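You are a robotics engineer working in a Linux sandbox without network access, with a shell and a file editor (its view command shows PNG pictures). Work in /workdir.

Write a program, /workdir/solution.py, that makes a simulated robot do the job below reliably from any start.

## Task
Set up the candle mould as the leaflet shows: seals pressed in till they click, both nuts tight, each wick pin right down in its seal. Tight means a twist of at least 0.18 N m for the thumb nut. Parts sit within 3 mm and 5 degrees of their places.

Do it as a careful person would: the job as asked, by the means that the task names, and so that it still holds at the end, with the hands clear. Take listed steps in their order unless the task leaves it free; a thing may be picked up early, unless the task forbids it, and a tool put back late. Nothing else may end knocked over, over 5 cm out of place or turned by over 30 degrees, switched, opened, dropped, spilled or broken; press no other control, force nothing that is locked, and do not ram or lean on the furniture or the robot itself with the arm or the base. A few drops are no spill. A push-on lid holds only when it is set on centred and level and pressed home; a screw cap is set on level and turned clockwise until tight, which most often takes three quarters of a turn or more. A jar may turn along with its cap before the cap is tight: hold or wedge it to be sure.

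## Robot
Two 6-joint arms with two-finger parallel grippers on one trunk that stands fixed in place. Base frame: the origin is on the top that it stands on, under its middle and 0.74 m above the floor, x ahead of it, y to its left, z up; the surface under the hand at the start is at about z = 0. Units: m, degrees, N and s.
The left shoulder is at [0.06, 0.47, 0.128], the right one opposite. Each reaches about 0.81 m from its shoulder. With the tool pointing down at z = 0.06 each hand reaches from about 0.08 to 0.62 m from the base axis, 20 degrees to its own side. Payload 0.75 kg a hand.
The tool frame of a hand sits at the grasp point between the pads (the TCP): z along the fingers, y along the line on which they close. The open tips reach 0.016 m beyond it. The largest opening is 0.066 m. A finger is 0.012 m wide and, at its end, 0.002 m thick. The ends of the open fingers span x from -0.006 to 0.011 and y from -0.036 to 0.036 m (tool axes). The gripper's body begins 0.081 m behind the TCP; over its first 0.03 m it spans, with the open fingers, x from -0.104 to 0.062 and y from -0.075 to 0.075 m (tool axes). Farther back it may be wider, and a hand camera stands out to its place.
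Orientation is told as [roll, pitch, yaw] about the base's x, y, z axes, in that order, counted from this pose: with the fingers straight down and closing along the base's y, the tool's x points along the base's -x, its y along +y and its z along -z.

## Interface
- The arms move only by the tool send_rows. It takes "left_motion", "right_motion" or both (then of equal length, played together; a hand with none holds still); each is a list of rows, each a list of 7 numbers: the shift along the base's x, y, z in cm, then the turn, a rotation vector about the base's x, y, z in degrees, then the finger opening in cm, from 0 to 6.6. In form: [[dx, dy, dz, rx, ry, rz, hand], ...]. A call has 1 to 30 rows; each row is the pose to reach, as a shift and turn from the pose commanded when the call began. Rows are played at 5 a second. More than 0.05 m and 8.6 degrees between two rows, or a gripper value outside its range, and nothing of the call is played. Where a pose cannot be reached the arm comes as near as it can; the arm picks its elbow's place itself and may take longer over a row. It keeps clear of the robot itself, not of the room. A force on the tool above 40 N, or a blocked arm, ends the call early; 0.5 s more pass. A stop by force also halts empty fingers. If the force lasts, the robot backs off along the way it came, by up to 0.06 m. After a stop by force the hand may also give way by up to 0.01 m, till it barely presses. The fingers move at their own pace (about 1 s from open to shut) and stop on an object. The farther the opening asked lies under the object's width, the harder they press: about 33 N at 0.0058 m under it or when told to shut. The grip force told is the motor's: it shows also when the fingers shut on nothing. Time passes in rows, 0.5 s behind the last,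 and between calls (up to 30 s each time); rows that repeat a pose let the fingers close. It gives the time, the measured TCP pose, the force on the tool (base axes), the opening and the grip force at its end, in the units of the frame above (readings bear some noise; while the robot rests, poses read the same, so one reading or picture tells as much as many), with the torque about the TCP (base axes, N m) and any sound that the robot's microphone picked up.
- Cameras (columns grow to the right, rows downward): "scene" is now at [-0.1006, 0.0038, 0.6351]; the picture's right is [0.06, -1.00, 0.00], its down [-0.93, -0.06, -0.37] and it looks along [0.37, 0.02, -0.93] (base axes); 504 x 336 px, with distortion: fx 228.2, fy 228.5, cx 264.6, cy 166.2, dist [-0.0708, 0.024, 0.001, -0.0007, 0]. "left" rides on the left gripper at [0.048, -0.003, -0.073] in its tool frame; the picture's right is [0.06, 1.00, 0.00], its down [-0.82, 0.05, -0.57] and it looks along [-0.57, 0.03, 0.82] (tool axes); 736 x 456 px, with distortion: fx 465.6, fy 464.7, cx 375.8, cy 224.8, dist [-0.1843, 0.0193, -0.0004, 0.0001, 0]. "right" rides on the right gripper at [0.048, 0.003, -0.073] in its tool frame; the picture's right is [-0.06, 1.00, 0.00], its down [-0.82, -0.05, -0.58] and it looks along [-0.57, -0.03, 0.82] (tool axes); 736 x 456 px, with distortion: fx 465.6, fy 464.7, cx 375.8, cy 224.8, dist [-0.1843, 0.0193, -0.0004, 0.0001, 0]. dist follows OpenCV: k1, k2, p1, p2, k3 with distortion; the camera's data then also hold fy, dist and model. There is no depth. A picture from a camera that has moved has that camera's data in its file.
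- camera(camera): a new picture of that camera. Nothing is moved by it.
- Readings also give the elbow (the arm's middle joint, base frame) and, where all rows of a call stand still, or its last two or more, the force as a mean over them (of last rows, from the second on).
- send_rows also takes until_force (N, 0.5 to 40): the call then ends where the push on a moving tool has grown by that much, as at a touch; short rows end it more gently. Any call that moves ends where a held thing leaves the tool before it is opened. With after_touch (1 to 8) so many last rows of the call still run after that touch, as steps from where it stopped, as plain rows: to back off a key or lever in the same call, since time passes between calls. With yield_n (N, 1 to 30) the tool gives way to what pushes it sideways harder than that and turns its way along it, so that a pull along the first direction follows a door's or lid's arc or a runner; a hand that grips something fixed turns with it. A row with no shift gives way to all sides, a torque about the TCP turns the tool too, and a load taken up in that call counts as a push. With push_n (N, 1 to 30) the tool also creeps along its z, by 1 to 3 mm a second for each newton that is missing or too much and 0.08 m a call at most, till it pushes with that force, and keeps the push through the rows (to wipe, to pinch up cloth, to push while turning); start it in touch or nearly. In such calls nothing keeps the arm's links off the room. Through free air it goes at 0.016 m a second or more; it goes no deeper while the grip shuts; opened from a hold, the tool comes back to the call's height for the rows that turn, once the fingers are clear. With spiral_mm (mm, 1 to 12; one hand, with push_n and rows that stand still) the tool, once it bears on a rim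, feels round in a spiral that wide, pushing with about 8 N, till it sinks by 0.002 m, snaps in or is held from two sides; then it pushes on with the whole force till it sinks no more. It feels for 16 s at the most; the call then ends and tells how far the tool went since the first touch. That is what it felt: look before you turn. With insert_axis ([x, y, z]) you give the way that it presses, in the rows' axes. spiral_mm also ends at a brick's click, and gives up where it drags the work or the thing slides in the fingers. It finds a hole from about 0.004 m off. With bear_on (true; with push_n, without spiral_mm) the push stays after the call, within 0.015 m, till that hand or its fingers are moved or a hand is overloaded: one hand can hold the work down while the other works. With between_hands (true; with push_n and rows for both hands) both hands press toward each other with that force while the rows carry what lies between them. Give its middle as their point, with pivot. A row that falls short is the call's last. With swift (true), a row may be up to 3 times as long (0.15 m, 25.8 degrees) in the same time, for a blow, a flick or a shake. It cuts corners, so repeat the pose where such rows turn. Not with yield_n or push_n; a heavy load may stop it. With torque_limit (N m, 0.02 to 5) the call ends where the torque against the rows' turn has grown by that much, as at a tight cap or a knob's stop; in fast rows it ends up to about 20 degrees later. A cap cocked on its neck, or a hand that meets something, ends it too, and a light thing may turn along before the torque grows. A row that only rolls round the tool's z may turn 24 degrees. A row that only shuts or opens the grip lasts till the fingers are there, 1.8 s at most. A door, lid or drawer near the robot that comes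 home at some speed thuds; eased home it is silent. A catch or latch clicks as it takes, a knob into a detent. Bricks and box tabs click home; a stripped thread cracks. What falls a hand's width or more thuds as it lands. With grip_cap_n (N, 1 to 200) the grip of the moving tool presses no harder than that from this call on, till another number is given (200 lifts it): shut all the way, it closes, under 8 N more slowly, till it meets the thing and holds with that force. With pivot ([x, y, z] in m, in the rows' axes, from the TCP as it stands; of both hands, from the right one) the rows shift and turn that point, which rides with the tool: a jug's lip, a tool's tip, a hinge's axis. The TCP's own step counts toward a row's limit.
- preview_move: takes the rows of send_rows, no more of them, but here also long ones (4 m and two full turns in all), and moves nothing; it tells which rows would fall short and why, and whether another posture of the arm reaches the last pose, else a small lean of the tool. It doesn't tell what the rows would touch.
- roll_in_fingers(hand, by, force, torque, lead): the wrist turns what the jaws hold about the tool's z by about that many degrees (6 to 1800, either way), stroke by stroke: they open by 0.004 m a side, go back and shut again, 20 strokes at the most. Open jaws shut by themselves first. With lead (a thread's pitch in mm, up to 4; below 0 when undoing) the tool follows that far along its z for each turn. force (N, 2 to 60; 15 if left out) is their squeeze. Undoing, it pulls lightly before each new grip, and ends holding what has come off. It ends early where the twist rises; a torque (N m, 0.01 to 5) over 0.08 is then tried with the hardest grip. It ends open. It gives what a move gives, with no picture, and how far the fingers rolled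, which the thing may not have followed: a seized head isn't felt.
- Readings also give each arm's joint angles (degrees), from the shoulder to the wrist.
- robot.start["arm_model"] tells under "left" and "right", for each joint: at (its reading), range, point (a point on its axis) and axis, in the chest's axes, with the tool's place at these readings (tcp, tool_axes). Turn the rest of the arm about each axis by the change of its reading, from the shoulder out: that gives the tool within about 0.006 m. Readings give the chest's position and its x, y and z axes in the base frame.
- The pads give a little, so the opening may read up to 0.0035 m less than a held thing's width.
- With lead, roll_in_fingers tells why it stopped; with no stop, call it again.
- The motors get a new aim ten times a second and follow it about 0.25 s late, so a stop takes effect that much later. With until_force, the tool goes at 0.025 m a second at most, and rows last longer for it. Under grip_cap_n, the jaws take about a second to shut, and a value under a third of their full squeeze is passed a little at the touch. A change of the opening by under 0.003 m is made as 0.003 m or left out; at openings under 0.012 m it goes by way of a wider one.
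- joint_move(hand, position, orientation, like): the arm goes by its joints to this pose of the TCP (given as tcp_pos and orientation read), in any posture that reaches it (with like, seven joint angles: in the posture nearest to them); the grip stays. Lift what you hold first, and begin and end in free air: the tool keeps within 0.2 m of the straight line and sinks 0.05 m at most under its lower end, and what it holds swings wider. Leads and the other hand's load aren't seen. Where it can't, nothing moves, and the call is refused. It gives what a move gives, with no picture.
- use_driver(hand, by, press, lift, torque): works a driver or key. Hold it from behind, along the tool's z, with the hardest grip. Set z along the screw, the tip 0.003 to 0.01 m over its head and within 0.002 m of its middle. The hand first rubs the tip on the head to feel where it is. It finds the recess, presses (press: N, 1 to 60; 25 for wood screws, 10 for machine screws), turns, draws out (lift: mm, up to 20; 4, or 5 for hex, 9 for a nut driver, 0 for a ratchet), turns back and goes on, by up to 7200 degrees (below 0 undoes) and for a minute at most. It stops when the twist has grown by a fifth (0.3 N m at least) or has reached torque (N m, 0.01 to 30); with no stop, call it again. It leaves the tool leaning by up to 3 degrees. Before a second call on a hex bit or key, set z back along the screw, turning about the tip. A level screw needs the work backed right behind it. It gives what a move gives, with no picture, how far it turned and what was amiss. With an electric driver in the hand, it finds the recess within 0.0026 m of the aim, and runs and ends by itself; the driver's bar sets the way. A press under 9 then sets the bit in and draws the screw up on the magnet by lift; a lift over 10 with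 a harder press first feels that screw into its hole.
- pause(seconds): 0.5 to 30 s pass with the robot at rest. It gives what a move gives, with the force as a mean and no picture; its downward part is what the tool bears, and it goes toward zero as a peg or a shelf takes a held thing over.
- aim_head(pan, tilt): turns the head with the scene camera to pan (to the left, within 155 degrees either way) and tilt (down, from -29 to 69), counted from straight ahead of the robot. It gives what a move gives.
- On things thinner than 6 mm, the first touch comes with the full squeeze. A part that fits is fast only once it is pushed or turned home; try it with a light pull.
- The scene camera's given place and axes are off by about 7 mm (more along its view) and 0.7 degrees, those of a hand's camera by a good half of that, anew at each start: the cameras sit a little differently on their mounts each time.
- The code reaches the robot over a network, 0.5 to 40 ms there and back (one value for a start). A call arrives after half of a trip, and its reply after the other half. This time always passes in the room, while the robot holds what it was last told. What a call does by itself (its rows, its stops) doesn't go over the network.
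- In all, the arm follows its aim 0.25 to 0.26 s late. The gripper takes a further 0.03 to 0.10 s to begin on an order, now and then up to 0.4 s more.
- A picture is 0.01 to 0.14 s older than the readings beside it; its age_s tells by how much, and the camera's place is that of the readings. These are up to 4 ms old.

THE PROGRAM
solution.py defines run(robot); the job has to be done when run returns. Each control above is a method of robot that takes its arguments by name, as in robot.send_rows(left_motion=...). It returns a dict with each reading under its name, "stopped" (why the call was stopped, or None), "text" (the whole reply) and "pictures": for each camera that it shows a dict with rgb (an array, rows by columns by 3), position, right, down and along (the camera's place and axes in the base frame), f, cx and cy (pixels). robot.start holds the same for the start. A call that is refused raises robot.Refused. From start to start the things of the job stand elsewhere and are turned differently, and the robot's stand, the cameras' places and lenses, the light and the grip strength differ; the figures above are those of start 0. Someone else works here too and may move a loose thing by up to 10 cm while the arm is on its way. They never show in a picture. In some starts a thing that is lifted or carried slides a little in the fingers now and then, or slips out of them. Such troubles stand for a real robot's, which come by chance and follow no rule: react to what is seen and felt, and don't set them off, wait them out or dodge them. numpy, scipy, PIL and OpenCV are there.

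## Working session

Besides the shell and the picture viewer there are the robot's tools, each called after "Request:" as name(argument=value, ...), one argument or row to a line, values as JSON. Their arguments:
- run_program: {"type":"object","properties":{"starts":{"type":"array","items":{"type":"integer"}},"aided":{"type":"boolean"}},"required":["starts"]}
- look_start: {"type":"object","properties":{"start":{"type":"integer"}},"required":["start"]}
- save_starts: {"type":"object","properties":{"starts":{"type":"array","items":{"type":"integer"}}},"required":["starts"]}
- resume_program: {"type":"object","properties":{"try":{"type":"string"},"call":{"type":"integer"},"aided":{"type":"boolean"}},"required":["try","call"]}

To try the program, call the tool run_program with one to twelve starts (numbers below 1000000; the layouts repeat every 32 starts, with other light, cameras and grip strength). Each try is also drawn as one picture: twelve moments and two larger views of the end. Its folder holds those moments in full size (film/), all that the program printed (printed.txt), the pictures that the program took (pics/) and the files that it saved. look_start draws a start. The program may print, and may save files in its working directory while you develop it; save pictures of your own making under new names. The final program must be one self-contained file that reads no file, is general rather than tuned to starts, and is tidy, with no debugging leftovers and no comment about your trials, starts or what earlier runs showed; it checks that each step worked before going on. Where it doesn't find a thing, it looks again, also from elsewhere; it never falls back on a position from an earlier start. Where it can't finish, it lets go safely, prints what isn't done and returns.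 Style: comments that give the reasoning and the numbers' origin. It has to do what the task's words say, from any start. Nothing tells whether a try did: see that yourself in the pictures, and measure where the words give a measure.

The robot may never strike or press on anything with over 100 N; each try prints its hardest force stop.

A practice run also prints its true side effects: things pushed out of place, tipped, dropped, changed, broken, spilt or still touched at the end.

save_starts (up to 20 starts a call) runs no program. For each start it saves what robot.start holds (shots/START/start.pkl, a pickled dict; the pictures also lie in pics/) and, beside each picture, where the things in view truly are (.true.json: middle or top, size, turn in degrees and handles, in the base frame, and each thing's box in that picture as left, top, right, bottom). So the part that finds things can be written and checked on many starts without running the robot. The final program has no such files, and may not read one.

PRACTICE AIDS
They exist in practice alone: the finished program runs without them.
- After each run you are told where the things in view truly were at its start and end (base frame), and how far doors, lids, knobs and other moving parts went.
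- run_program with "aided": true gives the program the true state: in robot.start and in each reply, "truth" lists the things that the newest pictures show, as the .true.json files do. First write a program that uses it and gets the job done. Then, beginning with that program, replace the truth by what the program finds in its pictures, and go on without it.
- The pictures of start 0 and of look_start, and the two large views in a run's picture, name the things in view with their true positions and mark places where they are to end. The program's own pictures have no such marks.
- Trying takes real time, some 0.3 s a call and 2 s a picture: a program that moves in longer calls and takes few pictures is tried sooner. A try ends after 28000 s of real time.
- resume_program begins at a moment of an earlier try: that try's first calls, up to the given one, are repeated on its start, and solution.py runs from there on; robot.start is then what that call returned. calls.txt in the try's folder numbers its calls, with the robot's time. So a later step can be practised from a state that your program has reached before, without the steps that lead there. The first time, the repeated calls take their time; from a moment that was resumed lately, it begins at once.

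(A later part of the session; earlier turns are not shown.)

```bash
cd /workdir && sed -n 270,365p src/m9_job.py; cat src/m3_arm.py
```

```text
                part.pose, spread = fit.motion @ part.pose, spread / 6
            found.append((fit.support + bonus, part.pose))
            NOTE("grasp", part.name, fit.support, fit.count, untwist(inverse(tool @ pose(p=PINCH)) @ part.pose @ arm.grasp @ pose(p=PINCH)), part.pose)  # DEV
        support, part.pose = max(found, key=lambda item: item[0])
        if support < BORNE_OUT:
            part.pose = tool @ inverse(arm.grasp)
        if part.kind == "pin":
            # The camera looks along the shaft, so only the tip tells how far the pin has swung.
            frame = pose(tool[:3, :3], apply(part.pose, 123 * MM * UP))
            fit = Fit(view, edges_in(view, [part], [])[0][2:], frame, sizes(0, 0, 0, 0, 5, 0) + 1e-6, sizes(0, 0, 0, 0, 7, 0))
            NOTE("tip", fit.support, fit.count, fit.x[4] / DEG)  # DEV
            if fit.support > BORNE_OUT:
                part.pose = fit.motion @ part.pose
                part.pose = fit_parts(view, [part], [], frame, sizes(1, 1, 1, 1, 1, 1), np.zeros(6), (2, 2)).motion @ part.pose
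            NOTE("grasp", part.name, fit.support, fit.count, untwist(inverse(tool @ pose(p=PINCH)) @ part.pose @ arm.grasp @ pose(p=PINCH)), part.pose)  # DEV
        arm.grasp = arm.grip.pose = inverse(part.pose) @ tool

    def hover(self, place):
        """Carries the part to above its place and looks at it there. A pin is held beside the
        bridge, on the side away from the camera, so that its tip shows against the pan."""
        arm, across = place.arm, self.base.pose[:3, 1]
        tool = raised(place.part_pose @ arm.grasp, place.rise)
        if arm.load.kind == "pin":
            tool = shifted(tool, 14 * MM * across * np.sign(across @ (place.part_pose - tool @ arm.mount)[:3, 3]))
        q = joints_for(arm.shoulder, tool)
        if q is None:
            raise Trouble(f"out of the {arm.hand} arm's reach")
        self.go(arm, q)
        view = self.look(arm)
        self.fit_grasp(arm, view)
        return view

    def has_swung(self, arm):
        before = arm.grasp
        self.fit_grasp(arm, self.look(arm))
        return abs(untwist(inverse(before) @ arm.grasp)[4]) > 1.5 * DEG

    def lower(self, arm, at, entry, push):
        """Lowers the held part to the pose `at`. It is lined up 4 mm above `entry`, the height over
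        that pose at which it can first touch, and goes on in stages so that it never bears hard
        on something that blocks it. Returns whether it got down."""
        part, tool = arm.load, at @ arm.grasp
        if arm.reach(tool) is None or self.room(part).clearance(arm, arm.reach(tool), Body(arm.grip.width)) < -MM:
            raise Trouble(f"the {part.name} sits too badly in the fingers")
        above = raised(tool, entry + 4 * MM)
        arm.glide(above, 5 * MM)
        arm.settle(above, inverse(arm.grasp)[:3, 3], 0.4 * MM, 0.04 if part.round else 0.09)
        for stage, height in enumerate(np.arange(entry - (8 if part.round else 6) * MM, 4 * MM, -22 * MM)):
            done = arm.follow(arm.line(raised(tool, height), 3 * MM))
            NOTE("stage", part.name, height, gap(raised(tool, height), arm.tool()), arm.read("force"))  # DEV
            if not done or arm.tool()[2, 3] > tool[2, 3] + height + 4 * MM:
                return False
            # Caught on one post, a long part doesn't stop the arm: it swings in the fingers, and jams lower down.
            if stage == 0 and not part.round and self.has_swung(arm):
                return False
        done = arm.press(tool, -push * UP)
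        NOTE("stage", part.name, 0, gap(tool, arm.tool()), arm.read("force"))  # DEV
        return done and arm.tool()[2, 3] < tool[2, 3] + 3.5 * MM

    def withdraw(self, arm):
        """Straight up till the fingers are free to open or shut."""
        path = max((self.room().way_up(arm, arm.q(), Body(opening)) for opening in (0, OPEN)), key=len)[1:]
        if path:
            arm.move(arm.line(arm.tool(path[0]), 4 * MM) + path[1:])

    def let_go(self, arm, at):
        """The push is taken off first, or the hand would drop as the fingers open."""
        part = arm.load
        arm.follow([arm.q()], hold=0)
        arm.set_fingers(arm.grip.loose)
        arm.load, part.held, part.pose, part.squash = None, False, at, 1.0

    def put_down(self, place):
        self.hover(place)
        self.lower(place.arm, place.part_pose, 4 * MM, 4)
        self.let_go(place.arm, raised(place.part_pose, -apply(place.part_pose, place.arm.load.corners)[:, 2].min()))
        self.withdraw(place.arm)

    def mould_is_gone(self):
        support, weight, at = appraise(self.base, self.base.pose, [self.overview()], self.standing())
        NOTE("gone", support, weight, gap(self.base.pose, at))  # DEV
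        return weight > 0.05 and (support < 0.3 or norm(gap(self.base.pose, at)[:2]) > 6 * MM)

    def put_in(self, place, misses):
        """Brings the held part into the mould. Returns False if it didn't go in and is back above."""
        arm, part = place.arm, place.arm.load
        entry, release, push = WAY_IN[part.kind]
        view = self.hover(place)
        if part.kind == "nut" and (np.hypot(*apply(inverse(arm.grasp), 8 * MM * UP)[:2]) > 2 * MM or tilt_of(arm.grasp) < 176 * DEG):
            raise Askew("the nut is not on the axis of the hand's roll")
        frame = raised(place.part_pose, entry - release)
        fit = fit_parts(view, self.mould(), self.standing() + [part], frame, sizes(1.5, 1.5, 0.7, 0.05, 0.05, 0.4),
                        sizes(4, 4, 0, 0, 0, 1))
        NOTE("local", part.name, fit.support, fit.count, gap(frame, fit.motion @ frame))  # DEV
        seen = fit.support > BORNE_OUT and fit.count > 30
        if not seen and self.mould_is_gone():
# ---------------------------------------------------------------------------
# Moving an arm
# ---------------------------------------------------------------------------

# Joint stiffness in N m per radian, from the torque read against the lag while pressing.
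STIFFNESS = np.array([80, 240, 240, 60, 80, 25])
ROLL = np.eye(6)[5]
# The controller passes over changes of aim under about 2 mm and half a degree, so a fine step
# is made in rows of (share of the step, roll in degrees): the roll makes it take note of each.
FINE_STEP = ((0.25, 1.5), (0.5, -1.5), (0.75, 1.5), (1, -1.5), (1, 0), (1, 0))


def dead_band(shoulder, q):
    """How far a joint's aim has to lie from the joint before it moves down (row 0) or up
    (row 1). The band's middle and width grow with the weight on the joint; the factors
    (degrees, degrees per N m) were fitted to slow steps all over the workspace."""
    points, axes, tool = skeleton(shoulder, q)
    masses = [(1, 0.79, (points[1] + 2 * points[2]) / 3),
              (2, 0.73, points[2] + 0.62 * (points[4] - points[2])),
              (4, 0.72, apply(tool, (-0.007, 0, -0.104)))]
    load = sum((np.arange(6) <= last) * (axes * np.cross(centre - points, (0, 0, -9.81 * mass))).sum(1)
               for last, mass, centre in masses)
    middle = -load * (0, 0.145, 0.135, 0.65, 0.25, 0)
    half = (0.14, 0.19, 0.08, 0.1, 0.16, 0.1) + np.abs(load) * (0, 0.087, 0.09, 0, 0, 0)
    return np.array([middle - half, middle + half]) * DEG


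class Arm:
    """All poses and joint angles here are true ones: readings plus the offsets found by
    calibration. Only `aim`, the pose last commanded, is in the controller's terms."""

    def __init__(self, link, hand):
        self.link, self.hand = link, hand
        self.nominal = self.shoulder = pose(p=SHOULDER[hand])
        self.offset = np.zeros(6)
        self.opening = OPEN
        self.aim = None
        self.mount = self.mount_by_fingers = self.mount_information = None
        # The part in the fingers, the grip it was taken with, and the tool's pose in its frame.
        self.load = self.grip = self.grasp = None

    def body(self):
        if self.load:
            return Body(self.grip.width, self.load, self.grasp)
        return Body(max(self.opening, self.read("opening")))

    def read(self, name):
        return self.link.latest[f"{self.hand}_{name}"]

    def q_read(self):
        R = Rotation.from_euler("xyz", self.read("orientation"), degrees=True).as_matrix()
        return joints_for(self.nominal, pose(R @ FINGERS_DOWN, self.read("tcp_pos")))

    def q(self):
        return self.q_read() + self.offset

    def tool(self, q=None):
        return forward(self.shoulder, self.q() if q is None else q)

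    def reach(self, M):
        """Joint angles for a tool pose, or None if they are out of range."""
        q = joints_for(self.shoulder, M)
        return q if q is not None and leeway(self.hand, q - self.offset).min() > 0 else None

    def band(self, q):
        return dead_band(self.shoulder, q)

    def take_charge(self, q=None):
        """Rows count from the commanded pose, which no reading tells. A joint move sets it."""
        q = self.q() if q is None else q
        aim = q - self.offset + self.band(q).mean(0)
        M = forward(self.nominal, aim)
        angles = Rotation.from_matrix(M[:3, :3] @ FINGERS_DOWN).as_euler("xyz", degrees=True)
        self.link.call("joint_move", hand=self.hand, position=M[:3, 3].tolist(),
                       orientation=angles.tolist())
        self.aim = aim

    def rows(self, start, aims):
        """Past half a circle the rotation vector has to grow on, or the wrist would swing back."""
        rows, turn = [], np.zeros(3)
        for aim in aims:
            shift, short = np.split(gap(forward(self.nominal, start), forward(self.nominal, aim)), 2)
            long = short * (1 - 2 * np.pi / max(norm(short), 1e-9))
            turn = short if norm(short - turn) <= norm(long - turn) else long
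            rows.append([*(shift * 100).tolist(), *(turn / DEG).tolist(), self.opening * 100])
        return {f"{self.hand}_motion": rows}

    def allows(self, q):
        """Asks the controller whether it would let the arm come down to q."""
        start, goal = self.q_read(), q - self.offset
        above = np.r_[goal[0], np.array([-10, 90, 0, 100]) * DEG, goal[5]]
        aims = [*np.linspace(start, above, 6)[1:], *np.linspace(above, goal, 5)[1:]]
        reply = self.link.call("preview_move", **self.rows(start if self.aim is None else self.aim, aims))
        short_rows, _, reason = reply.get(f"{self.hand} hand would fall short", "").partition("(")
        # q is within the joints' ranges, so a joint at its end only means that the preview took a wrong turn.
        return str(len(aims)) not in short_rows or "at its end" in reason

    def play(self, aims, **options):
        """Sends joint aims as rows. Returns False if the robot did not get through them."""
        if self.aim is None:
            # The last call was cut short, which leaves the command about where the arm is.
            start = self.q_read()
        else:
            start = self.aim
        # send_rows refuses steps over 5 cm or 8.6 degrees (24 for a pure roll); those are split.
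        steps = []
        for a, b in zip([start] + aims, aims):
            d = gap(forward(self.nominal, a), forward(self.nominal, b))
            widest = 23 * DEG if np.allclose(a[:5], b[:5]) else 8 * DEG
            n = int(max(norm(d[:3]) / 0.047, norm(d[3:]) / widest)) + 1
            steps += [a + (b - a) * k / n for k in range(1, n + 1)]
        # Twenty rows turn less than half a circle, within which rotation vectors blend well.
        for k in range(0, len(steps), 20):
            reply = self.link.call("send_rows", **self.rows(start, steps[k:k + 20]), **options)
            if reply["stopped"] or any("out of reach" in key for key in reply):
                self.aim = None
                return False
            start = steps[k:k + 20][-1]
        if self.aim is not None:
            self.aim = start
        return True

    def lag(self):
        return self.band(self.q()).mean(0) if self.aim is None else self.aim - self.q_read()

    def aims_for(self, path, push=None):
        """Each joint's aim leads it along the path by the edge of its dead band. push holds a
        joint torque for each row, which is made by aiming beyond."""
        here = self.q()
        lag = np.clip(self.lag(), *self.band(here))
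        heading, aims = np.zeros(6), []
        for k, q in enumerate(path):
            moving = np.abs(q - here) > 0.03 * DEG
            heading = np.where(moving, np.sign(q - here), heading)
            here = np.where(moving, q, here)
            spring = 0 if push is None else push[k] / STIFFNESS
            side = np.where(np.abs(spring) > 0.05 * DEG, np.sign(spring), heading)
            low, high = self.band(q)
            aims.append(q - self.offset + spring + np.where(side > 0, high, np.where(side < 0, low, lag)))
        return aims

    def follow(self, path, push=None, hold=1):
        """Goes through the joint angles in path, one a row."""
        aims = self.aims_for(path, push)
        return self.play(aims + aims[-1:] * hold)

    def move(self, path):
        """follow in free air."""
        if not self.follow(path):
            raise Trouble(f"the {self.hand} arm was stopped")
        if self.aim is None:
            self.take_charge(path[-1])

    def spaced(self, corners, pace=1.0):
        """Rows along a polyline in joint space, easing in and out at each corner. At full pace
        a row is 4 cm or 7 degrees, just within the limits of send_rows."""
        path = []
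        for a, b in zip(corners, corners[1:]):
            s = np.linspace(0, 1, 25)
            poses = [self.tool(a + t * (b - a)) for t in s]
            steps = [gap(m, n) for m, n in zip(poses, poses[1:])]
            cost = np.cumsum([0] + [max(norm(d[:3]) / 0.04, norm(d[3:]) / (7 * DEG), 1e-9) for d in steps]) / pace
            n = int(np.ceil(cost[-1])) + 1
            rate = np.minimum(np.minimum(np.arange(n) + 1, n - np.arange(n)) / 2, 1)
            path += [a + t * (b - a) for t in np.interp(np.cumsum(rate) / rate.sum() * cost[-1], cost, s)]
        return path

    def line(self, goal, step, start=None):
        """Joint angles along the straight way to a tool pose, `step` metres apart."""
        start = self.tool() if start is None else start
        d = gap(start, goal)
        n = int(max(norm(d[:3]) / step, norm(d[3:]) / (5 * DEG))) + 1
        path = [joints_for(self.shoulder, nudged(start, d * k / n)) for k in range(1, n + 1)]
        if any(q is None for q in path):
            raise Trouble(f"out of the {self.hand} arm's reach")
        return path

    def glide(self, goal, step=10 * MM):
        self.move(self.line(goal, step))

    def settle(self, goal, spot, within=0.5 * MM, lever=0.04, tries=3):
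        """Brings a spot, given in the tool frame, to where it is at the goal pose. Height matters
        less, and a turn counts as at the end of the lever. Small steps are made without the
        shoulder, which has the most friction."""
        weight = np.array([1, 1, 0.3, lever, lever, lever])
        for k in range(tries + 1):
            q, now = self.q(), self.tool()
            at = apply(now, spot)
            miss = np.r_[apply(goal, spot) - at, gap(now, goal)[3:]] * weight
            if k == tries or max(norm(miss[:2]), abs(miss[2]), norm(miss[3:])) < within:
                self.link.note("settle", self.hand, k, miss / weight)  # DEV
                return
            J = jacobian(self.shoulder, q, at) * weight[:, None]
            for used in (np.arange(6) != 1, np.ones(6)):
                step = np.linalg.solve((J * used).T @ (J * used) + 1e-5 * np.eye(6), (J * used).T @ miss)
                if norm(miss - J @ step) < 0.7 * within:
                    break
            if self.aim is None:
                self.take_charge()
            # At rest in free air the aim lies within the dead band; a record of it that doesn't is off.
            self.aim = self.q_read() + np.clip(self.lag(), *self.band(q))
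            change = self.aims_for([q + step])[0] - self.aim
            if not self.play([self.aim + share * change + roll * DEG * ROLL for share, roll in FINE_STEP]):
                raise Trouble(f"the {self.hand} arm was stopped")

    def press(self, goal, force, step=2 * MM, hold=2):
        """Goes straight to goal and there builds up a force (a vector, N) by aiming beyond it
        as far as the soft joints yield under that force, so that it has no sideways part."""
        path = self.line(goal, step)
        torque = jacobian(self.shoulder, path[-1])[:3].T @ force
        ramp = int(norm(force) / 4) + 1
        push = [0 * torque] * len(path) + [torque * k / ramp for k in range(1, ramp + 1)]
        return self.follow(path + path[-1:] * ramp, push, hold)

    def roll(self, angle, **options):
        """Turns the last joint alone, clockwise as the hand looks if positive, in calls of less
        than half a circle. The other joints are aimed at the middles of their dead bands, or the
        roll would shake them on. Returns False if the turn was stopped."""
        if self.aim is None:
            self.take_charge()
        start, pieces = np.r_[(self.q_read() + self.band(self.q()).mean(0))[:5], self.aim[5]], int(abs(angle) / (161 * DEG)) + 1
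        first = [start + np.clip(angle, -6 * DEG, 6 * DEG) * ROLL] * bool(abs(angle) > 6 * DEG)
        for piece in range(pieces):
            if not self.play(first * (piece == 0) + [start + angle * (piece + 1) / pieces * ROLL] * 2, **options):
                self.take_charge()
                return False
        return True

    def set_fingers(self, opening, **options):
        self.opening = float(np.clip(opening, 0, OPEN))
        aim = self.q_read() if self.aim is None else self.aim
        self.play([aim] * 2, **options)


class Link:
    """The robot, with the newest readings kept at hand."""

    def __init__(self, robot):
        self.robot, self.latest, self.sounds = robot, robot.start, []
        self.note = getattr(robot, "note", lambda *a: None)  # DEV

    def call(self, name, **arguments):
        try:
            reply = getattr(self.robot, name)(**arguments)
        except self.robot.Refused as refusal:
            raise Trouble(f"{name} was refused: {refusal}") from refusal
        if "left_tcp_pos" in reply:
            self.latest = reply
        if reply.get("heard"):
            self.sounds.append(reply["heard"])
        return reply
```

```bash
cd /workdir && cat src/m8_bench.py; cat src/m1_math.py | sed -n 1,194p
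```

```text
# ---------------------------------------------------------------------------
# Knowing the table
# ---------------------------------------------------------------------------

# A true fit has a support of 0.6 to 0.9, a chance one about 0.3.
BORNE_OUT = 0.45
# The kinds in the order in which they are searched for: the plainest first.
KINDS = ("pan", "bridge", "seal", "pin", "tube", "nut")


def sizes(*values):
    """Three lengths in millimetres and three angles in degrees, as a twist."""
    return np.array(values) * ([MM] * 3 + [DEG] * 3)


def fit_parts(view, parts, others, frame, sigma, spread, reaches=(6, 4, 3, 2), favour=0.0):
    """Fits parts as one body, leaving their poses as they are. A coarse search may lock onto
    the wrong one of two parallel edges, so the parts are also tried where they are expected;
    that fit is kept unless the other's support is higher by `favour`."""
    edges = edges_in(view, parts, others)[0]
    wide, *near = (Fit(view, edges, frame, sigma + 1e-6, spread * share, reaches) for share in (1, 0.15)[:1 + spread.any()])
    return near[0] if near and near[0].support + favour > wide.support else wide


class Bench:
    """The robot, and what it knows of the things on the table."""

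    def __init__(self, robot):
        self.link = Link(robot)
        self.arms = [Arm(self.link, hand) for hand in SHOULDER]
        self.base, self.leaflet, self.block = Part("base"), Part("leaflet"), Part("block")
        self.kit = [Part(kind, size) for kind in ("seal", "tube") for size in range(3)]
        self.kit += [Part(kind) for kind in ("pan", "bridge", "nut", "nut", "pin", "pin", "pin")]
        self.head_mount, self.neighbours, self.area = np.eye(4), [], None

    def standing(self, *but):
        return [p for p in [self.base, self.leaflet, self.block] + self.kit
                if p.pose is not None and not p.held and p not in but]

    def mould(self, *but):
        return [p for p in self.standing(*but) if p is self.base or p.placed]

    def room(self, *but, beside=None):
        """A part that has not been found may stand anywhere."""
        floor = max([p.height + 5 * MM for p in self.kit if p.pose is None], default=0)
        other = [arm_balls(arm) for arm in self.arms if beside and arm is not beside]
        return Room(self.standing(*but), self.neighbours + other, floor)

    # ----- getting about

    def drive(self, arm, goal):
        """Straight up out of a tight place, across, and straight down to the joint angles."""
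        room, body = self.room(beside=arm), arm.body()
        out, down = room.way_up(arm, arm.q(), body), room.way_up(arm, goal, body)[::-1]
        # At half the pace the arm strays half as far.
        for pace in (1, 0.5):
            corners = room.route(arm, out[-1], down[0], body, MARGIN * pace)
            if corners:
                return arm.move(out[1:] + arm.spaced(corners, pace) + down[1:])
        raise Trouble(f"the {arm.hand} arm has no clear way")

    def park(self, arm):
        """Straight ahead of its shoulder the arm is clear of the other and of the head's view."""
        q = arm.reach(pose(FINGERS_DOWN, (0.3, SHOULDER[arm.hand][1], 0.32)))
        if np.abs(arm.q() - q).max() > 10 * DEG:
            self.drive(arm, q)

    def make_way_for(self, arm):
        for other in self.arms:
            if other is not arm:
                self.park(other)

    def go(self, arm, goal):
        self.make_way_for(arm)
        self.drive(arm, goal)

    # ----- looking

    def picture(self, camera):
        return self.link.call("camera", camera=camera)["pictures"][camera]

    def look(self, arm):
        view = View(self.picture(arm.hand), arm.tool() @ arm.mount)
        view.block_balls(np.vstack([POLE] + [arm_balls(a)[:10 if a is arm else None] for a in self.arms]))
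        hide_fingers(view, arm.tool(), arm.read("opening"))
        view.arm, view.q_read = arm, arm.q_read()
        NOTE("view", arm.hand, view.pose, arm.tool())  # DEV
        return view

    def overview(self):
        picture = self.picture("scene")
        axes = Rotation.from_matrix(np.array([picture[name] for name in ("right", "down", "along")]).T)
        view = View(picture, pose(axes.as_matrix(), picture["position"]) @ self.head_mount, 7 * MM)
        view.block_balls(np.vstack([POLE] + [arm_balls(arm) for arm in self.arms]))
        NOTE("view", "scene", view.pose, None)  # DEV
        return view

    def vantages(self, arm, target, distance, leans):
        """(joint angles, lean, camera place) from which the arm's camera sees the target a little
        above the middle of its picture, clear of the fingers."""
        room, found = self.room(), []
        ease = np.array([4, 5, 15, 30, 10, 8]) * DEG
        for azimuth, lean in itertools.product(range(0, 360, 20), leans):
            R = leaning(azimuth * DEG, lean * DEG)
            tool = pose(R, target - apply(pose(R) @ arm.mount, distance * np.array([0, -0.15, 1])))
            q, eye = arm.reach(tool), apply(tool, arm.mount[:3, 3])
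            if (q is not None and (leeway(arm.hand, q) > ease).all() and room.clearance(arm, q, Body(OPEN)) > 0.025
                    and not hidden(target[None], eye, [self.leaflet]).any()):
                found.append((q, lean, eye))
        return found

    def look_at(self, target, distance, leans, dislike=lambda lean, eye: 0):
        """Takes an empty hand to the vantage that is least disliked and least far to go."""
        options = [(dislike(lean, eye) + 0.3 * norm(q - arm.q()), arm, q)
                   for arm in self.arms if not arm.load for q, lean, eye in self.vantages(arm, target, distance, leans)]
        if not options:
            return None
        _, arm, q = min(options, key=lambda option: option[0])
        arm.opening = OPEN
        self.go(arm, q)
        return self.look(arm)

    # ----- the first survey

    def find_from_head(self, part):
        """For the big things. The head is turned only if they don't show."""
        for arm in self.arms:
            self.park(arm)
        for pan, tilt in ((0, 58), (15, 50), (-15, 50), (0, 66)):
            self.link.call("aim_head", pan=pan, tilt=tilt)
            view, trial = self.overview(), Part(part.kind)
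            view.slack = 12 * MM
            search([trial], [view], [], np.abs(TABLE[..., 1]) < 0.4, 0)
            if trial.pose is not None:
                return trial.pose
        raise Trouble(f"the {part.name} is not to be seen")

    def calibration_poses(self, arm):
        """Vantages on the base, each chosen to tell most about the errors that those before it
        leave open (the joints' offsets and the base's place)."""
        target = apply(self.base.pose, (0, 0, 0.03))
        options = [q for distance in (0.24, 0.3) for q, _, _ in self.vantages(arm, target, distance, range(-60, 21, 15))]
        noise = sizes(0.5, 0.5, 0.5, 0.15, 0.15, 0.15)[:, None]
        rows = [np.c_[jacobian(arm.shoulder, q, target), np.eye(6)[:, [0, 1, 5]]] / noise for q in options]
        known = np.diag(np.array([2 * DEG] * 6 + [0.01, 0.01, 2 * DEG]) ** -2)
        while options:
            k = int(np.argmax([np.linalg.slogdet(known + J.T @ J)[1] for J in rows]))
            known = known + rows[k].T @ rows.pop(k)
            yield options.pop(k)

    def calibrate_on(self, views):
        """Fits the base in each view, first from afar (the hands may be 4 cm and 12 degrees off
        their readings), then closely. Returns the sightings that agree."""
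        passes = ([(sizes(40, 40, 0, 0, 0, 12), (16, 12, 9)), (np.zeros(6), (12, 8, 6, 4))],
                  [(sizes(8, 8, 0, 0, 0, 2), (9, 6, 4, 3))], [(np.zeros(6), (4, 3, 2, 2))])
        for stages in passes:
            sightings = []
            for view in views:
                seen = copy.copy(self.base)
                for spread, reaches in stages:
                    fit = fit_parts(view, [seen], [], seen.pose, sizes(20, 20, 20, 3, 3, 3), spread, reaches)
                    seen.pose = fit.motion @ seen.pose
                if fit.count > 60:
                    sightings.append(Sighting(view.arm, view.q_read, inverse(view.pose) @ seen.pose, fit))
            self.base.pose = calibrate(self.arms, sightings, self.base.pose)
            for view in views:
                view.pose = view.arm.tool(view.q_read + view.arm.offset) @ view.arm.mount
        NOTE("calibration", [(s.arm.hand, s.misfit, s.support) for s in sightings], [(a.offset, a.shoulder, a.mount) for a in self.arms], self.base.pose)  # DEV
        return [s for s in sightings if s.misfit < 2.5 and s.support > BORNE_OUT]

    def calibrate_arms(self):
        """Five good views an arm put the hands within about 0.5 mm and 0.15 degrees."""
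        views, agreeing, poses = [], [], {arm: self.calibration_poses(arm) for arm in self.arms}
        for _ in range(4):
            lacking = {arm: 5 - sum(s.arm is arm for s in agreeing) for arm in self.arms}
            if max(lacking.values()) <= 0:
                return views
            for arm in self.arms:
                for q in itertools.islice(poses[arm], max(lacking[arm], 0)):
                    self.go(arm, q)
                    views.append(self.look(arm))
            agreeing = self.calibrate_on(views)
        if min(sum(s.arm is arm for s in agreeing) for arm in self.arms) < 4:
            raise Trouble("the views of the base do not agree")
        return views

    def survey(self):
        start = self.link.latest
        for arm in self.arms:
            arm.take_charge()
        for arm in self.arms:
            self.park(arm)
            fit_mount(arm, [(start["pictures"][arm.hand], start[f"{arm.hand}_opening"]),
                            (self.picture(arm.hand), arm.read("opening"))])
        self.leaflet.pose = self.find_from_head(self.leaflet)
        self.base.pose = self.find_from_head(self.base)
        # The kit is laid out within half a metre of the base. Beyond that, on the right, stands
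        # other work, which is kept clear of as a block 11 cm high.
        x, y = self.base.pose[:2, 3]
        self.area = (np.abs(TABLE[..., 0] - x) < 0.36) & (np.abs(TABLE[..., 1] - y) < 0.53)
        for foot in SHOULDER.values():
            self.area &= np.linalg.norm(TABLE[..., :2] - foot[:2], axis=2) > 0.11
        self.area &= np.linalg.norm(TABLE - (-0.02, 0, 0), axis=2) > 0.06
        self.neighbours = [Box((-200, 300), (-800, -515), (0, 110)).balls(0.02) + (x, y, 0, 0)]
        views = self.calibrate_arms()

        # The base, now well known, shows how the head's camera sits on its mount.
        for arm in self.arms:
            self.park(arm)
        view = self.overview()
        fit = fit_parts(view, [self.base], [], view.pose, sizes(7, 7, 12, 0.7, 0.7, 0.7), sizes(25, 25, 0, 0, 0, 0))
        if fit.support > BORNE_OUT:
            self.head_mount = inverse(twist(fit.x))
            view.pose = view.pose @ self.head_mount
            self.leaflet.pose = appraise(self.leaflet, self.leaflet.pose, [view], [])[2]
        self.find(self.kit, views + [view], self.area)

        # The pins' block is the colour of the table; it lies under them.
        pins = np.array([p.pose[:2, 3] for p in self.kit if p.kind == "pin"])
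        along = np.linalg.svd(pins - pins.mean(0))[2][0]
        self.block.pose = upright(*pins.mean(0), np.arctan2(along[1], along[0]))

    # ----- finding things

    def blind_spot(self, views, area, visited):
        """The middle of the largest part of the area that no view shows well."""
        behind = apply(inverse(self.leaflet.pose), TABLE)
        area = area & ((behind[..., 1] < -0.02) | (np.abs(behind[..., 0]) > 0.22))
        for foot in (*SHOULDER.values(), (-0.12, 0)):
            area = area & (np.linalg.norm(TABLE[..., :2] - foot[:2], axis=2) > 0.13)
        lack = cv2.blur(area * np.exp(-2 * plan_view(views, "red", 0.04, [self.leaflet])[1]), (61, 61)) * area
        for spot in visited:
            lack *= np.linalg.norm(TABLE - spot * (1, 1, 0), axis=2) > 0.1
        return TABLE[np.unravel_index(lack.argmax(), lack.shape)] + 0.04 * UP

    def find(self, parts, views, area, fallen=False):
        """Searches the views, and looks at likely and ill-seen places till the parts are found."""
        visited = []
        while True:
            hints = []
            for kind in KINDS:
                wanted = [p for p in parts if p.kind == kind and p.pose is None]
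                if wanted:
                    known = self.standing(*[self.block] * (kind == "pin"))
                    hints += search(wanted, views, known, area, 0.5, 1 + len(visited), fallen)
            missing = [p.name for p in parts if p.pose is None]
            NOTE("find", missing, hints, [(p.name, p.pose) for p in self.standing()])  # DEV
            if not missing:
                return
            if len(visited) == 14:
                raise Lost(f"not found: {', '.join(missing)}")
            hints = [h for h in hints if all(norm(h - spot) > 0.04 for spot in visited)]
            visited.append(hints[0] if hints else self.blind_spot(views, area, visited))
            # At a lean of -35 degrees the camera looks straight down.
            view = self.look_at(visited[-1], 0.36, range(-55, 6, 10), lambda lean, eye: abs(lean + 30) / 15)
            views = views + [view] * (view is not None)

    def find_again(self, part):
        """Only new pictures count for a thing that has been moved or dropped."""
        last, part.pose = (self.base if part.pose is None else part).middle(), None
        for arm in self.arms:
            self.park(arm)
        views = [self.overview(), self.look_at(last * (1, 1, 0), 0.36, range(-55, 6, 10), lambda lean, eye: abs(lean + 30) / 15)]
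        near = np.linalg.norm(TABLE[..., :2] - last[:2], axis=2) < 0.15
        self.find([part], [view for view in views if view], self.area | near, fallen=True)
        if part.kind in ("seal", "nut") and not lying(part.pose):
            self.tell_way_up(part)

    def tell_way_up(self, part):
        """From above, a seal or a nut looks much the same upside down; at a slant it doesn't."""
        target, others = part.middle(), self.standing(part)
        view = self.look_at(target, 0.22, range(-15, 26, 10),
                            lambda lean, eye: abs(lean - 5) / 12 + 5 * hidden(target[None], eye, others, 12 * MM)[0])
        ways = [appraise(part, upright(*target[:2]) @ part.resting(tilt), [view], others) for tilt in (0, 180) if view]
        NOTE("way up", [way[:2] for way in ways])  # DEV
        support, _, at = max(ways, key=lambda way: way[0], default=(0, 0, None))
        if support > BORNE_OUT:
            part.pose = at

    def shift_mould(self, motion):
        for part in self.mould():
            part.pose = motion @ part.pose

    def view_mould(self, but=None, apart_from=None):
        """Looks at the mould from 0.26 m, broadside and at a slant if it can, and brings its place up
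        to date; a part in doubt is left out of that if the rest shows well enough. Returns the
        view and how it shows the mould displaced, or None if it doesn't show it there."""
        def dislike(lean, eye):
            side = apply(inverse(self.base.pose), eye)
            again = 0 if apart_from is None else 3 * (norm(eye - apart_from.pose[:3, 3]) < 0.1)
            return ((lean - 5) / 18) ** 2 + 1.5 * abs(side[0]) / norm(side[:2]) + again

        height = max(p.pose[2, 3] + p.height * (p is not self.base) for p in self.mould())
        view = self.look_at(apply(self.base.pose, (0, 0, height / 2)), 0.26 + height / 3, range(-25, 26, 10), dislike)
        if view is None:
            raise Trouble("no hand can look at the mould")
        for parts in (self.mould(but), self.mould()):
            # Under the pan, little shows of the base but the two edges of its front, which look alike.
            fit = fit_parts(view, parts, self.standing(), self.base.pose, sizes(5, 5, 1, 0.1, 0.1, 3), sizes(10, 10, 0, 0, 0, 4),
                            favour=0.15 * (but is not None and but.kind == "pan"))
            NOTE("mould", fit.x, fit.support, fit.count)  # DEV
            if fit.support > BORNE_OUT:
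                break
        else:
            return view, None
        # A shift under a millimetre is more likely the arm's error than the mould's.
        share = 1 if norm(fit.x[:2]) + 0.1 * abs(fit.x[5]) > 1.2 * MM else 0.3
        moved = self.base.pose @ twist(share * fit.x * (1, 1, 0, 0, 0, 1)) @ inverse(self.base.pose)
        self.shift_mould(moved)
        return view, fit.motion @ inverse(moved)

    def find_mould(self):
        found = self.find_from_head(self.base)
        self.shift_mould(found @ inverse(self.base.pose))
        if self.view_mould()[1] is None:
            raise Trouble("the mould is not where the head's camera showed it")
import collections
import copy
import heapq
import itertools

import cv2
import numpy as np
from scipy.linalg import block_diag
from scipy.spatial import ConvexHull
from scipy.spatial.transform import Rotation

MM = 1e-3
DEG = np.pi / 180
UP = np.array([0, 0, 1.0])
NOTE = lambda *a: None  # DEV


class Trouble(Exception):
    """A step did not work; the caller may try it again."""


class Moved(Trouble):
    """A thing has been moved, and found again."""


class Askew(Trouble):
    """A part sits so badly in the fingers that it has to be set down and taken anew."""


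class NoGrip(Trouble):
    """No way has been found to get a part to its seat."""


class Lost(Trouble):
    """A thing is nowhere to be seen, or out of all reach."""


# ---------------------------------------------------------------------------
# Poses: 4 x 4 matrices, metres and radians
# ---------------------------------------------------------------------------

def pose(R=np.eye(3), p=(0, 0, 0)):
    M = np.eye(4)
    M[:3, :3], M[:3, 3] = R, p
    return M


def inverse(M):
    return pose(M[:3, :3].T, -M[:3, :3].T @ M[:3, 3])


def turn(w):
    return cv2.Rodrigues(np.asarray(w, float))[0]


def turn_of(R):
    return Rotation.from_matrix(R).as_rotvec()


def twist(x):
    return pose(turn(x[3:6]), x[:3])


def untwist(M):
    return np.r_[M[:3, 3], turn_of(M[:3, :3])]


def about_x(a):
    c, s = np.cos(a), np.sin(a)
    return np.array([[1, 0, 0], [0, c, -s], [0, s, c]])


def about_y(a):
    c, s = np.cos(a), np.sin(a)
    return np.array([[c, 0, s], [0, 1, 0], [-s, 0, c]])


def about_z(a):
    c, s = np.cos(a), np.sin(a)
    return np.array([[c, -s, 0], [s, c, 0], [0, 0, 1]])


def apply(M, P):
    return np.asarray(P) @ M[:3, :3].T + M[:3, 3]


def shifted(M, d):
    return pose(M[:3, :3], M[:3, 3] + d)


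def raised(M, h):
    return shifted(M, (0, 0, h))


def nudged(M, x):
    """M shifted by x[:3] and turned by x[3:] about its own origin, both in the outer axes."""
    return pose(turn(x[3:6]) @ M[:3, :3], M[:3, 3] + x[:3])


def gap(M, goal):
    """The nudge that takes M to goal."""
    return np.r_[goal[:3, 3] - M[:3, 3], turn_of(goal[:3, :3] @ M[:3, :3].T)]


def upright(x, y, yaw=0.0, z=0.0):
    return pose(about_z(yaw), (x, y, z))


def yaw_of(M):
    return np.arctan2(M[1, 0], M[0, 0])


def tilt_of(M):
    return np.arccos(np.clip(M[2, 2], -1, 1))


def lying(M):
    return bool(abs(M[2, 2]) < 0.5)


def norm(v):
    return float(np.linalg.norm(v))


def wrap(a):
    return (a + np.pi) % (2 * np.pi) - np.pi


# ---------------------------------------------------------------------------
# Arm geometry, read off robot.start["arm_model"]
# ---------------------------------------------------------------------------

FINGERS_DOWN = np.diag([-1.0, 1.0, -1.0])
SHOULDER = {"left": np.array([0.06, 0.47, 0.128]), "right": np.array([0.06, -0.47, 0.128])}
UPPER_ARM = np.array([0.05955, 0, 0.3])
FOREARM, HAND = 0.3, 0.1997
# The joints turn about z, y, y, z, y, z. These are the left arm's ranges as planned with; the
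# right arm's mirror them. preview_move refuses the waist beyond 77 degrees inward and 64
# outward. The elbow is kept from straightening and the wrist bent one way, off their
# singular poses.
JOINT_RANGE = np.array([(-75.5, 62), (-62, 66), (33, 157), (-125, 125), (16, 120), (-167, 167)]) * DEG


def skeleton(shoulder, q):
    """Points on the six joint axes, the axes, and the tool pose, given the shoulder's pose."""
    R, p, points, axes = shoulder[:3, :3], shoulder[:3, 3], [], []
    for j, link in enumerate([None, None, UPPER_ARM, None, (0, 0, FOREARM), None]):
        if link is not None:
            p = p + R @ link
        roll = j in (0, 3, 5)
        points.append(p)
        axes.append(R[:, 2 if roll else 1])
        R = R @ (about_z if roll else about_y)(q[j])
    return np.array(points), np.array(axes), pose(R, p + HAND * R[:, 2])


def forward(shoulder, q):
    return skeleton(shoulder, q)[2]


def jacobian(shoulder, q, at=None):
    points, axes, tool = skeleton(shoulder, q)
    at = tool[:3, 3] if at is None else at
    return np.hstack([np.cross(axes, at - points), axes]).T


def joints_for(shoulder, M):
    """The elbow-up, wrist-bent joint angles for a tool pose; None beyond the arm's length."""
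    M = inverse(shoulder) @ M
    d = M[:3, 3] - HAND * M[:3, 2]
    upper, crook = norm(UPPER_ARM), np.arctan2(UPPER_ARM[0], UPPER_ARM[2])
    c = (d @ d - upper ** 2 - FOREARM ** 2) / (2 * upper * FOREARM)
    if abs(c) > 1:
        return None
    bend = np.arccos(c)
    waist = np.arctan2(d[1], d[0])
    lift = (np.arctan2(np.hypot(d[0], d[1]), d[2]) - crook
            - np.arctan2(FOREARM * np.sin(bend), upper + FOREARM * c))
    elbow = bend + crook
    W = (about_z(waist) @ about_y(lift + elbow)).T @ M[:3, :3]
    return np.array([waist, lift, elbow, np.arctan2(W[1, 2], W[0, 2]),
                     np.arccos(np.clip(W[2, 2], -1, 1)), np.arctan2(W[2, 1], -W[2, 0])])


def leeway(hand, q):
    """How far each joint is from the nearer end of its range."""
    q = q if hand == "left" else q * (-1, 1, 1, -1, 1, -1)
    return np.minimum(q - JOINT_RANGE[:, 0], JOINT_RANGE[:, 1] - q)


def leaning(azimuth, lean):
    """Tool axes with the fingers closing level. The camera looks toward azimuth; a positive
    lean swings the fingers that way (camera below), a negative one back (camera on top)."""
    return about_z(azimuth) @ about_y(-lean) @ FINGERS_DOWN
```

```bash
cd /workdir && cat dev/q8.py dev/q10.py dev/pt.py dev/ng.py; ls shots runs | head -100
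```

```text
from ng import *
def show(job,part):
    room=job.room(part)
    for arm in job.arms:
        for g in grips_of(part,True):
            best=None
            for spun in likenesses(part,part.pose):
                lo=arm.reach(spun@g.pose); hi=None if lo is None else arm.reach(raised(spun@g.pose,LIFT))
                if hi is None: continue
                c=room.clearance(arm,lo,Body(g.wide)); s=room.clearance(arm,lo+(hi-lo)*12/45,Body(g.wide))
                if best is None or min(c*2.7,s)>best[0]: best=(min(c*2.7,s),c,s,(lo/DEG).round(0))
            print('  ',arm.hand,g.lean,None if best is None else '%.1f %.1f %s'%(best[1]/MM,best[2]/MM,best[3]))
r=Run('042_start128'); job,j=state(r,112)
p=job.kit[1]; print(p.name,p.pose[:3,3]); show(job,p)
r=Run('042_start125'); job,j=state(r,360); B=job.base.pose
for p in job.kit:
    if p.kind in('seal','tube'): p.pose=B@upright(SOCKET_X[p.size],0,0,SEAT_Z[p.kind]); p.placed=True
    if p.kind in('pan','bridge'): p.pose=B@upright(0,0,0,SEAT_Z[p.kind]); p.placed=True
N=[p for p in job.kit if p.kind=='nut']; N.sort(key=lambda p:p.pose[1,3]); N[0].pose=B@upright(POST_X,0,0,.14); N[0].placed=True
print(N[1].pose[:3,3]); show(job,N[1])
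pickle.dump(None,open('/tmp/x','wb'))
from ng import *
r=Run('042_start128'); job,j=state(r,112)
part=job.kit[1]; room=job.room(part); arm=job.arms[0]
for lean in (-80,-70,-60,-50,-40,40,50,60,70):
    g=Grip((0,0,24.5),0,lean,2*part.r-4.6*MM,0)
    for spun in likenesses(part,part.pose):
        lo=arm.reach(spun@g.pose); hi=None if lo is None else arm.reach(raised(spun@g.pose,LIFT))
        if hi is None: continue
        body=Body(g.wide); tool=arm.tool(lo); local=apply(inverse(tool),room.centres.T).T
        d=body.planes[:,:3]@local+body.planes[:,3:]; D=np.array([p.max(0) for p in np.split(d,body.starts[1:])])-room.radii
        k,b=np.unravel_index(D.argmin(),D.shape)
        print(lean,(lo/DEG).round(0),'c %.1f'%(room.clearance(arm,lo,body)/MM),'piece',k,'%.1f'%(D.min()/MM),(room.centres[:,b]*1000).round(0),room.radii[b],'floor %.1f'%(apply(tool,body.corners)[:,2].min()/MM))
from ng import *
r=Run('039_start101'); G=r.gauge()
c=np.array([.209,.139,.028])
print([ (round(n[4],2),round(n[5],2),round(tilt_of(n[6])/DEG),n[7],apply(n[6],(0,0,.0375)).round(3)) for n in r.notes if n[1]=='offer' and n[0]==162 and norm(apply(n[6],(0,0,.0375))-c)<.03][:4])
job,j=state(r,150)
for p in job.kit:
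    if p.kind=='seal': p.placed=True; p.pose=job.seat(p,SOCKET_X[p.size])
part=job.kit[3]; part.pose=None
views=[r.view(i) for i in (160,162)]; views[0].slack=7*MM; views[0].block_balls(POLE)
FALLEN['tube']=eval(sys.argv[1])
offers=[]; search.__globals__['NOTE']=lambda *a: offers.append(a)
search([part],views,job.standing(),job.area,.5,1,True)
for o in offers[:6]: print('%.2f w%.1f t%.0f'%(o[3],o[4],tilt_of(o[5])/DEG),apply(o[5],(0,0,.0375))*1000,o[6])
if part.pose is not None:
    def take(p,pick): print('   take',p.name,pick.arm.hand,pick.grip.lean); job.cur=p
    def put(place): job.cur.pose=raised(place.part_pose,-LANDING); print('   put',job.cur.pose[:3,3])
    job.take,job.put_down=take,put
    for k in range(4):
        try:
            p=job.plan(part,SOCKET_X[0]); print('   plan',p.place.arm.hand,p.place.grip.lean,p.cost,p.final,tilt_of(p.pick.tool)/DEG)
            if p.final: break
            part.pose=raised(p.place.part_pose,-LANDING)
        except NoGrip: job.make_room_for(part)
# reproduce 'no grip' cases
from an import *
import time
def state(r,i):
    class R: start={}
    job=Job(R); job.allowed=lambda s:True
    f=[n for n in r.notes if n[1]=='find' and n[0]<=i and not n[2]][-1]
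    for name,at in f[4]: next(p for p in [job.base,job.leaflet,job.block]+job.kit if p.name==name and p.pose is None).pose=at
    cal=[n for n in r.notes if n[1]=='calibration'][-1]
    for a,(o,s,m) in zip(job.arms,cal[3]): a.offset,a.shoulder,a.mount=o,s,m
    x,y=job.base.pose[:2,3]; job.area=(np.abs(TABLE[..., 0] - x) < 0.36) & (np.abs(TABLE[..., 1] - y) < 0.53); job.neighbours=[Box((-200, 300), (-800, -515), (0, 110)).balls(0.02) + (x, y, 0, 0)]
    return job,f[0]
if __name__=='__main__':
  for name in sys.argv[1:]:
    r=Run(name); last=None
    for n in r.notes:
        if n[1]=='trouble' and 'no grip' in n[2] and n[2]!=last:
            last=n[2]; i=n[0]; job,j=state(r,i)
            prev=[e[0] for e in r.log[j+1:i+1]]
            print(name,i,n[2],'since find',j,collections.Counter(prev))
            for p in job.standing(): print('    ',p.name,(apply(p.pose,p.mark)*1000).round(0),'tilt %.0f'%(tilt_of(p.pose)/DEG),'head %.0f'%(np.arctan2(p.pose[1,2],p.pose[0,2])/DEG) if lying(p.pose) else 'yaw %.0f'%(yaw_of(p.pose)/DEG))
runs:
002_start1
004_start5
005_start3
006_start3
007_start3
008_start3
008_start36
009_start3
009_start40
010_start3
011_start3
011_start40
012_start3
013_start3
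014_start3
015_start3
016_start3
017_start3
018_start3
019_start3
020_start0
020_start1
020_start12
020_start14
020_start20
020_start25
020_start30
020_start4
020_start7
020_start8
021_start12
021_start3
022_start3
023_start3
024_start3
025_start1
025_start12
025_start3
025_start4
025_start7
026_start12
026_start3
027_start1
027_start12
027_start4
027_start7
028_start12
029_start12
030_start12
031_start10
031_start11
031_start13
031_start15
031_start16
031_start2
031_start6
031_start9
032_start2
033_start2
034_start2
035_start17
035_start18
035_start19
035_start21
035_start22
035_start23
035_start24
035_start26
036_start18
036_start26
036_start27
036_start28
036_start29
036_start31
036_start35
036_start52
036_start57
036_start62
037_start1
037_start10
037_start13
037_start20
037_start3
037_start6
038_start1
038_start10
038_start13
038_start20
038_start3
038_start6
039_start100
039_start101
039_start102
039_start103
039_start104
039_start105
039_start106
039_start107
039_start108
```

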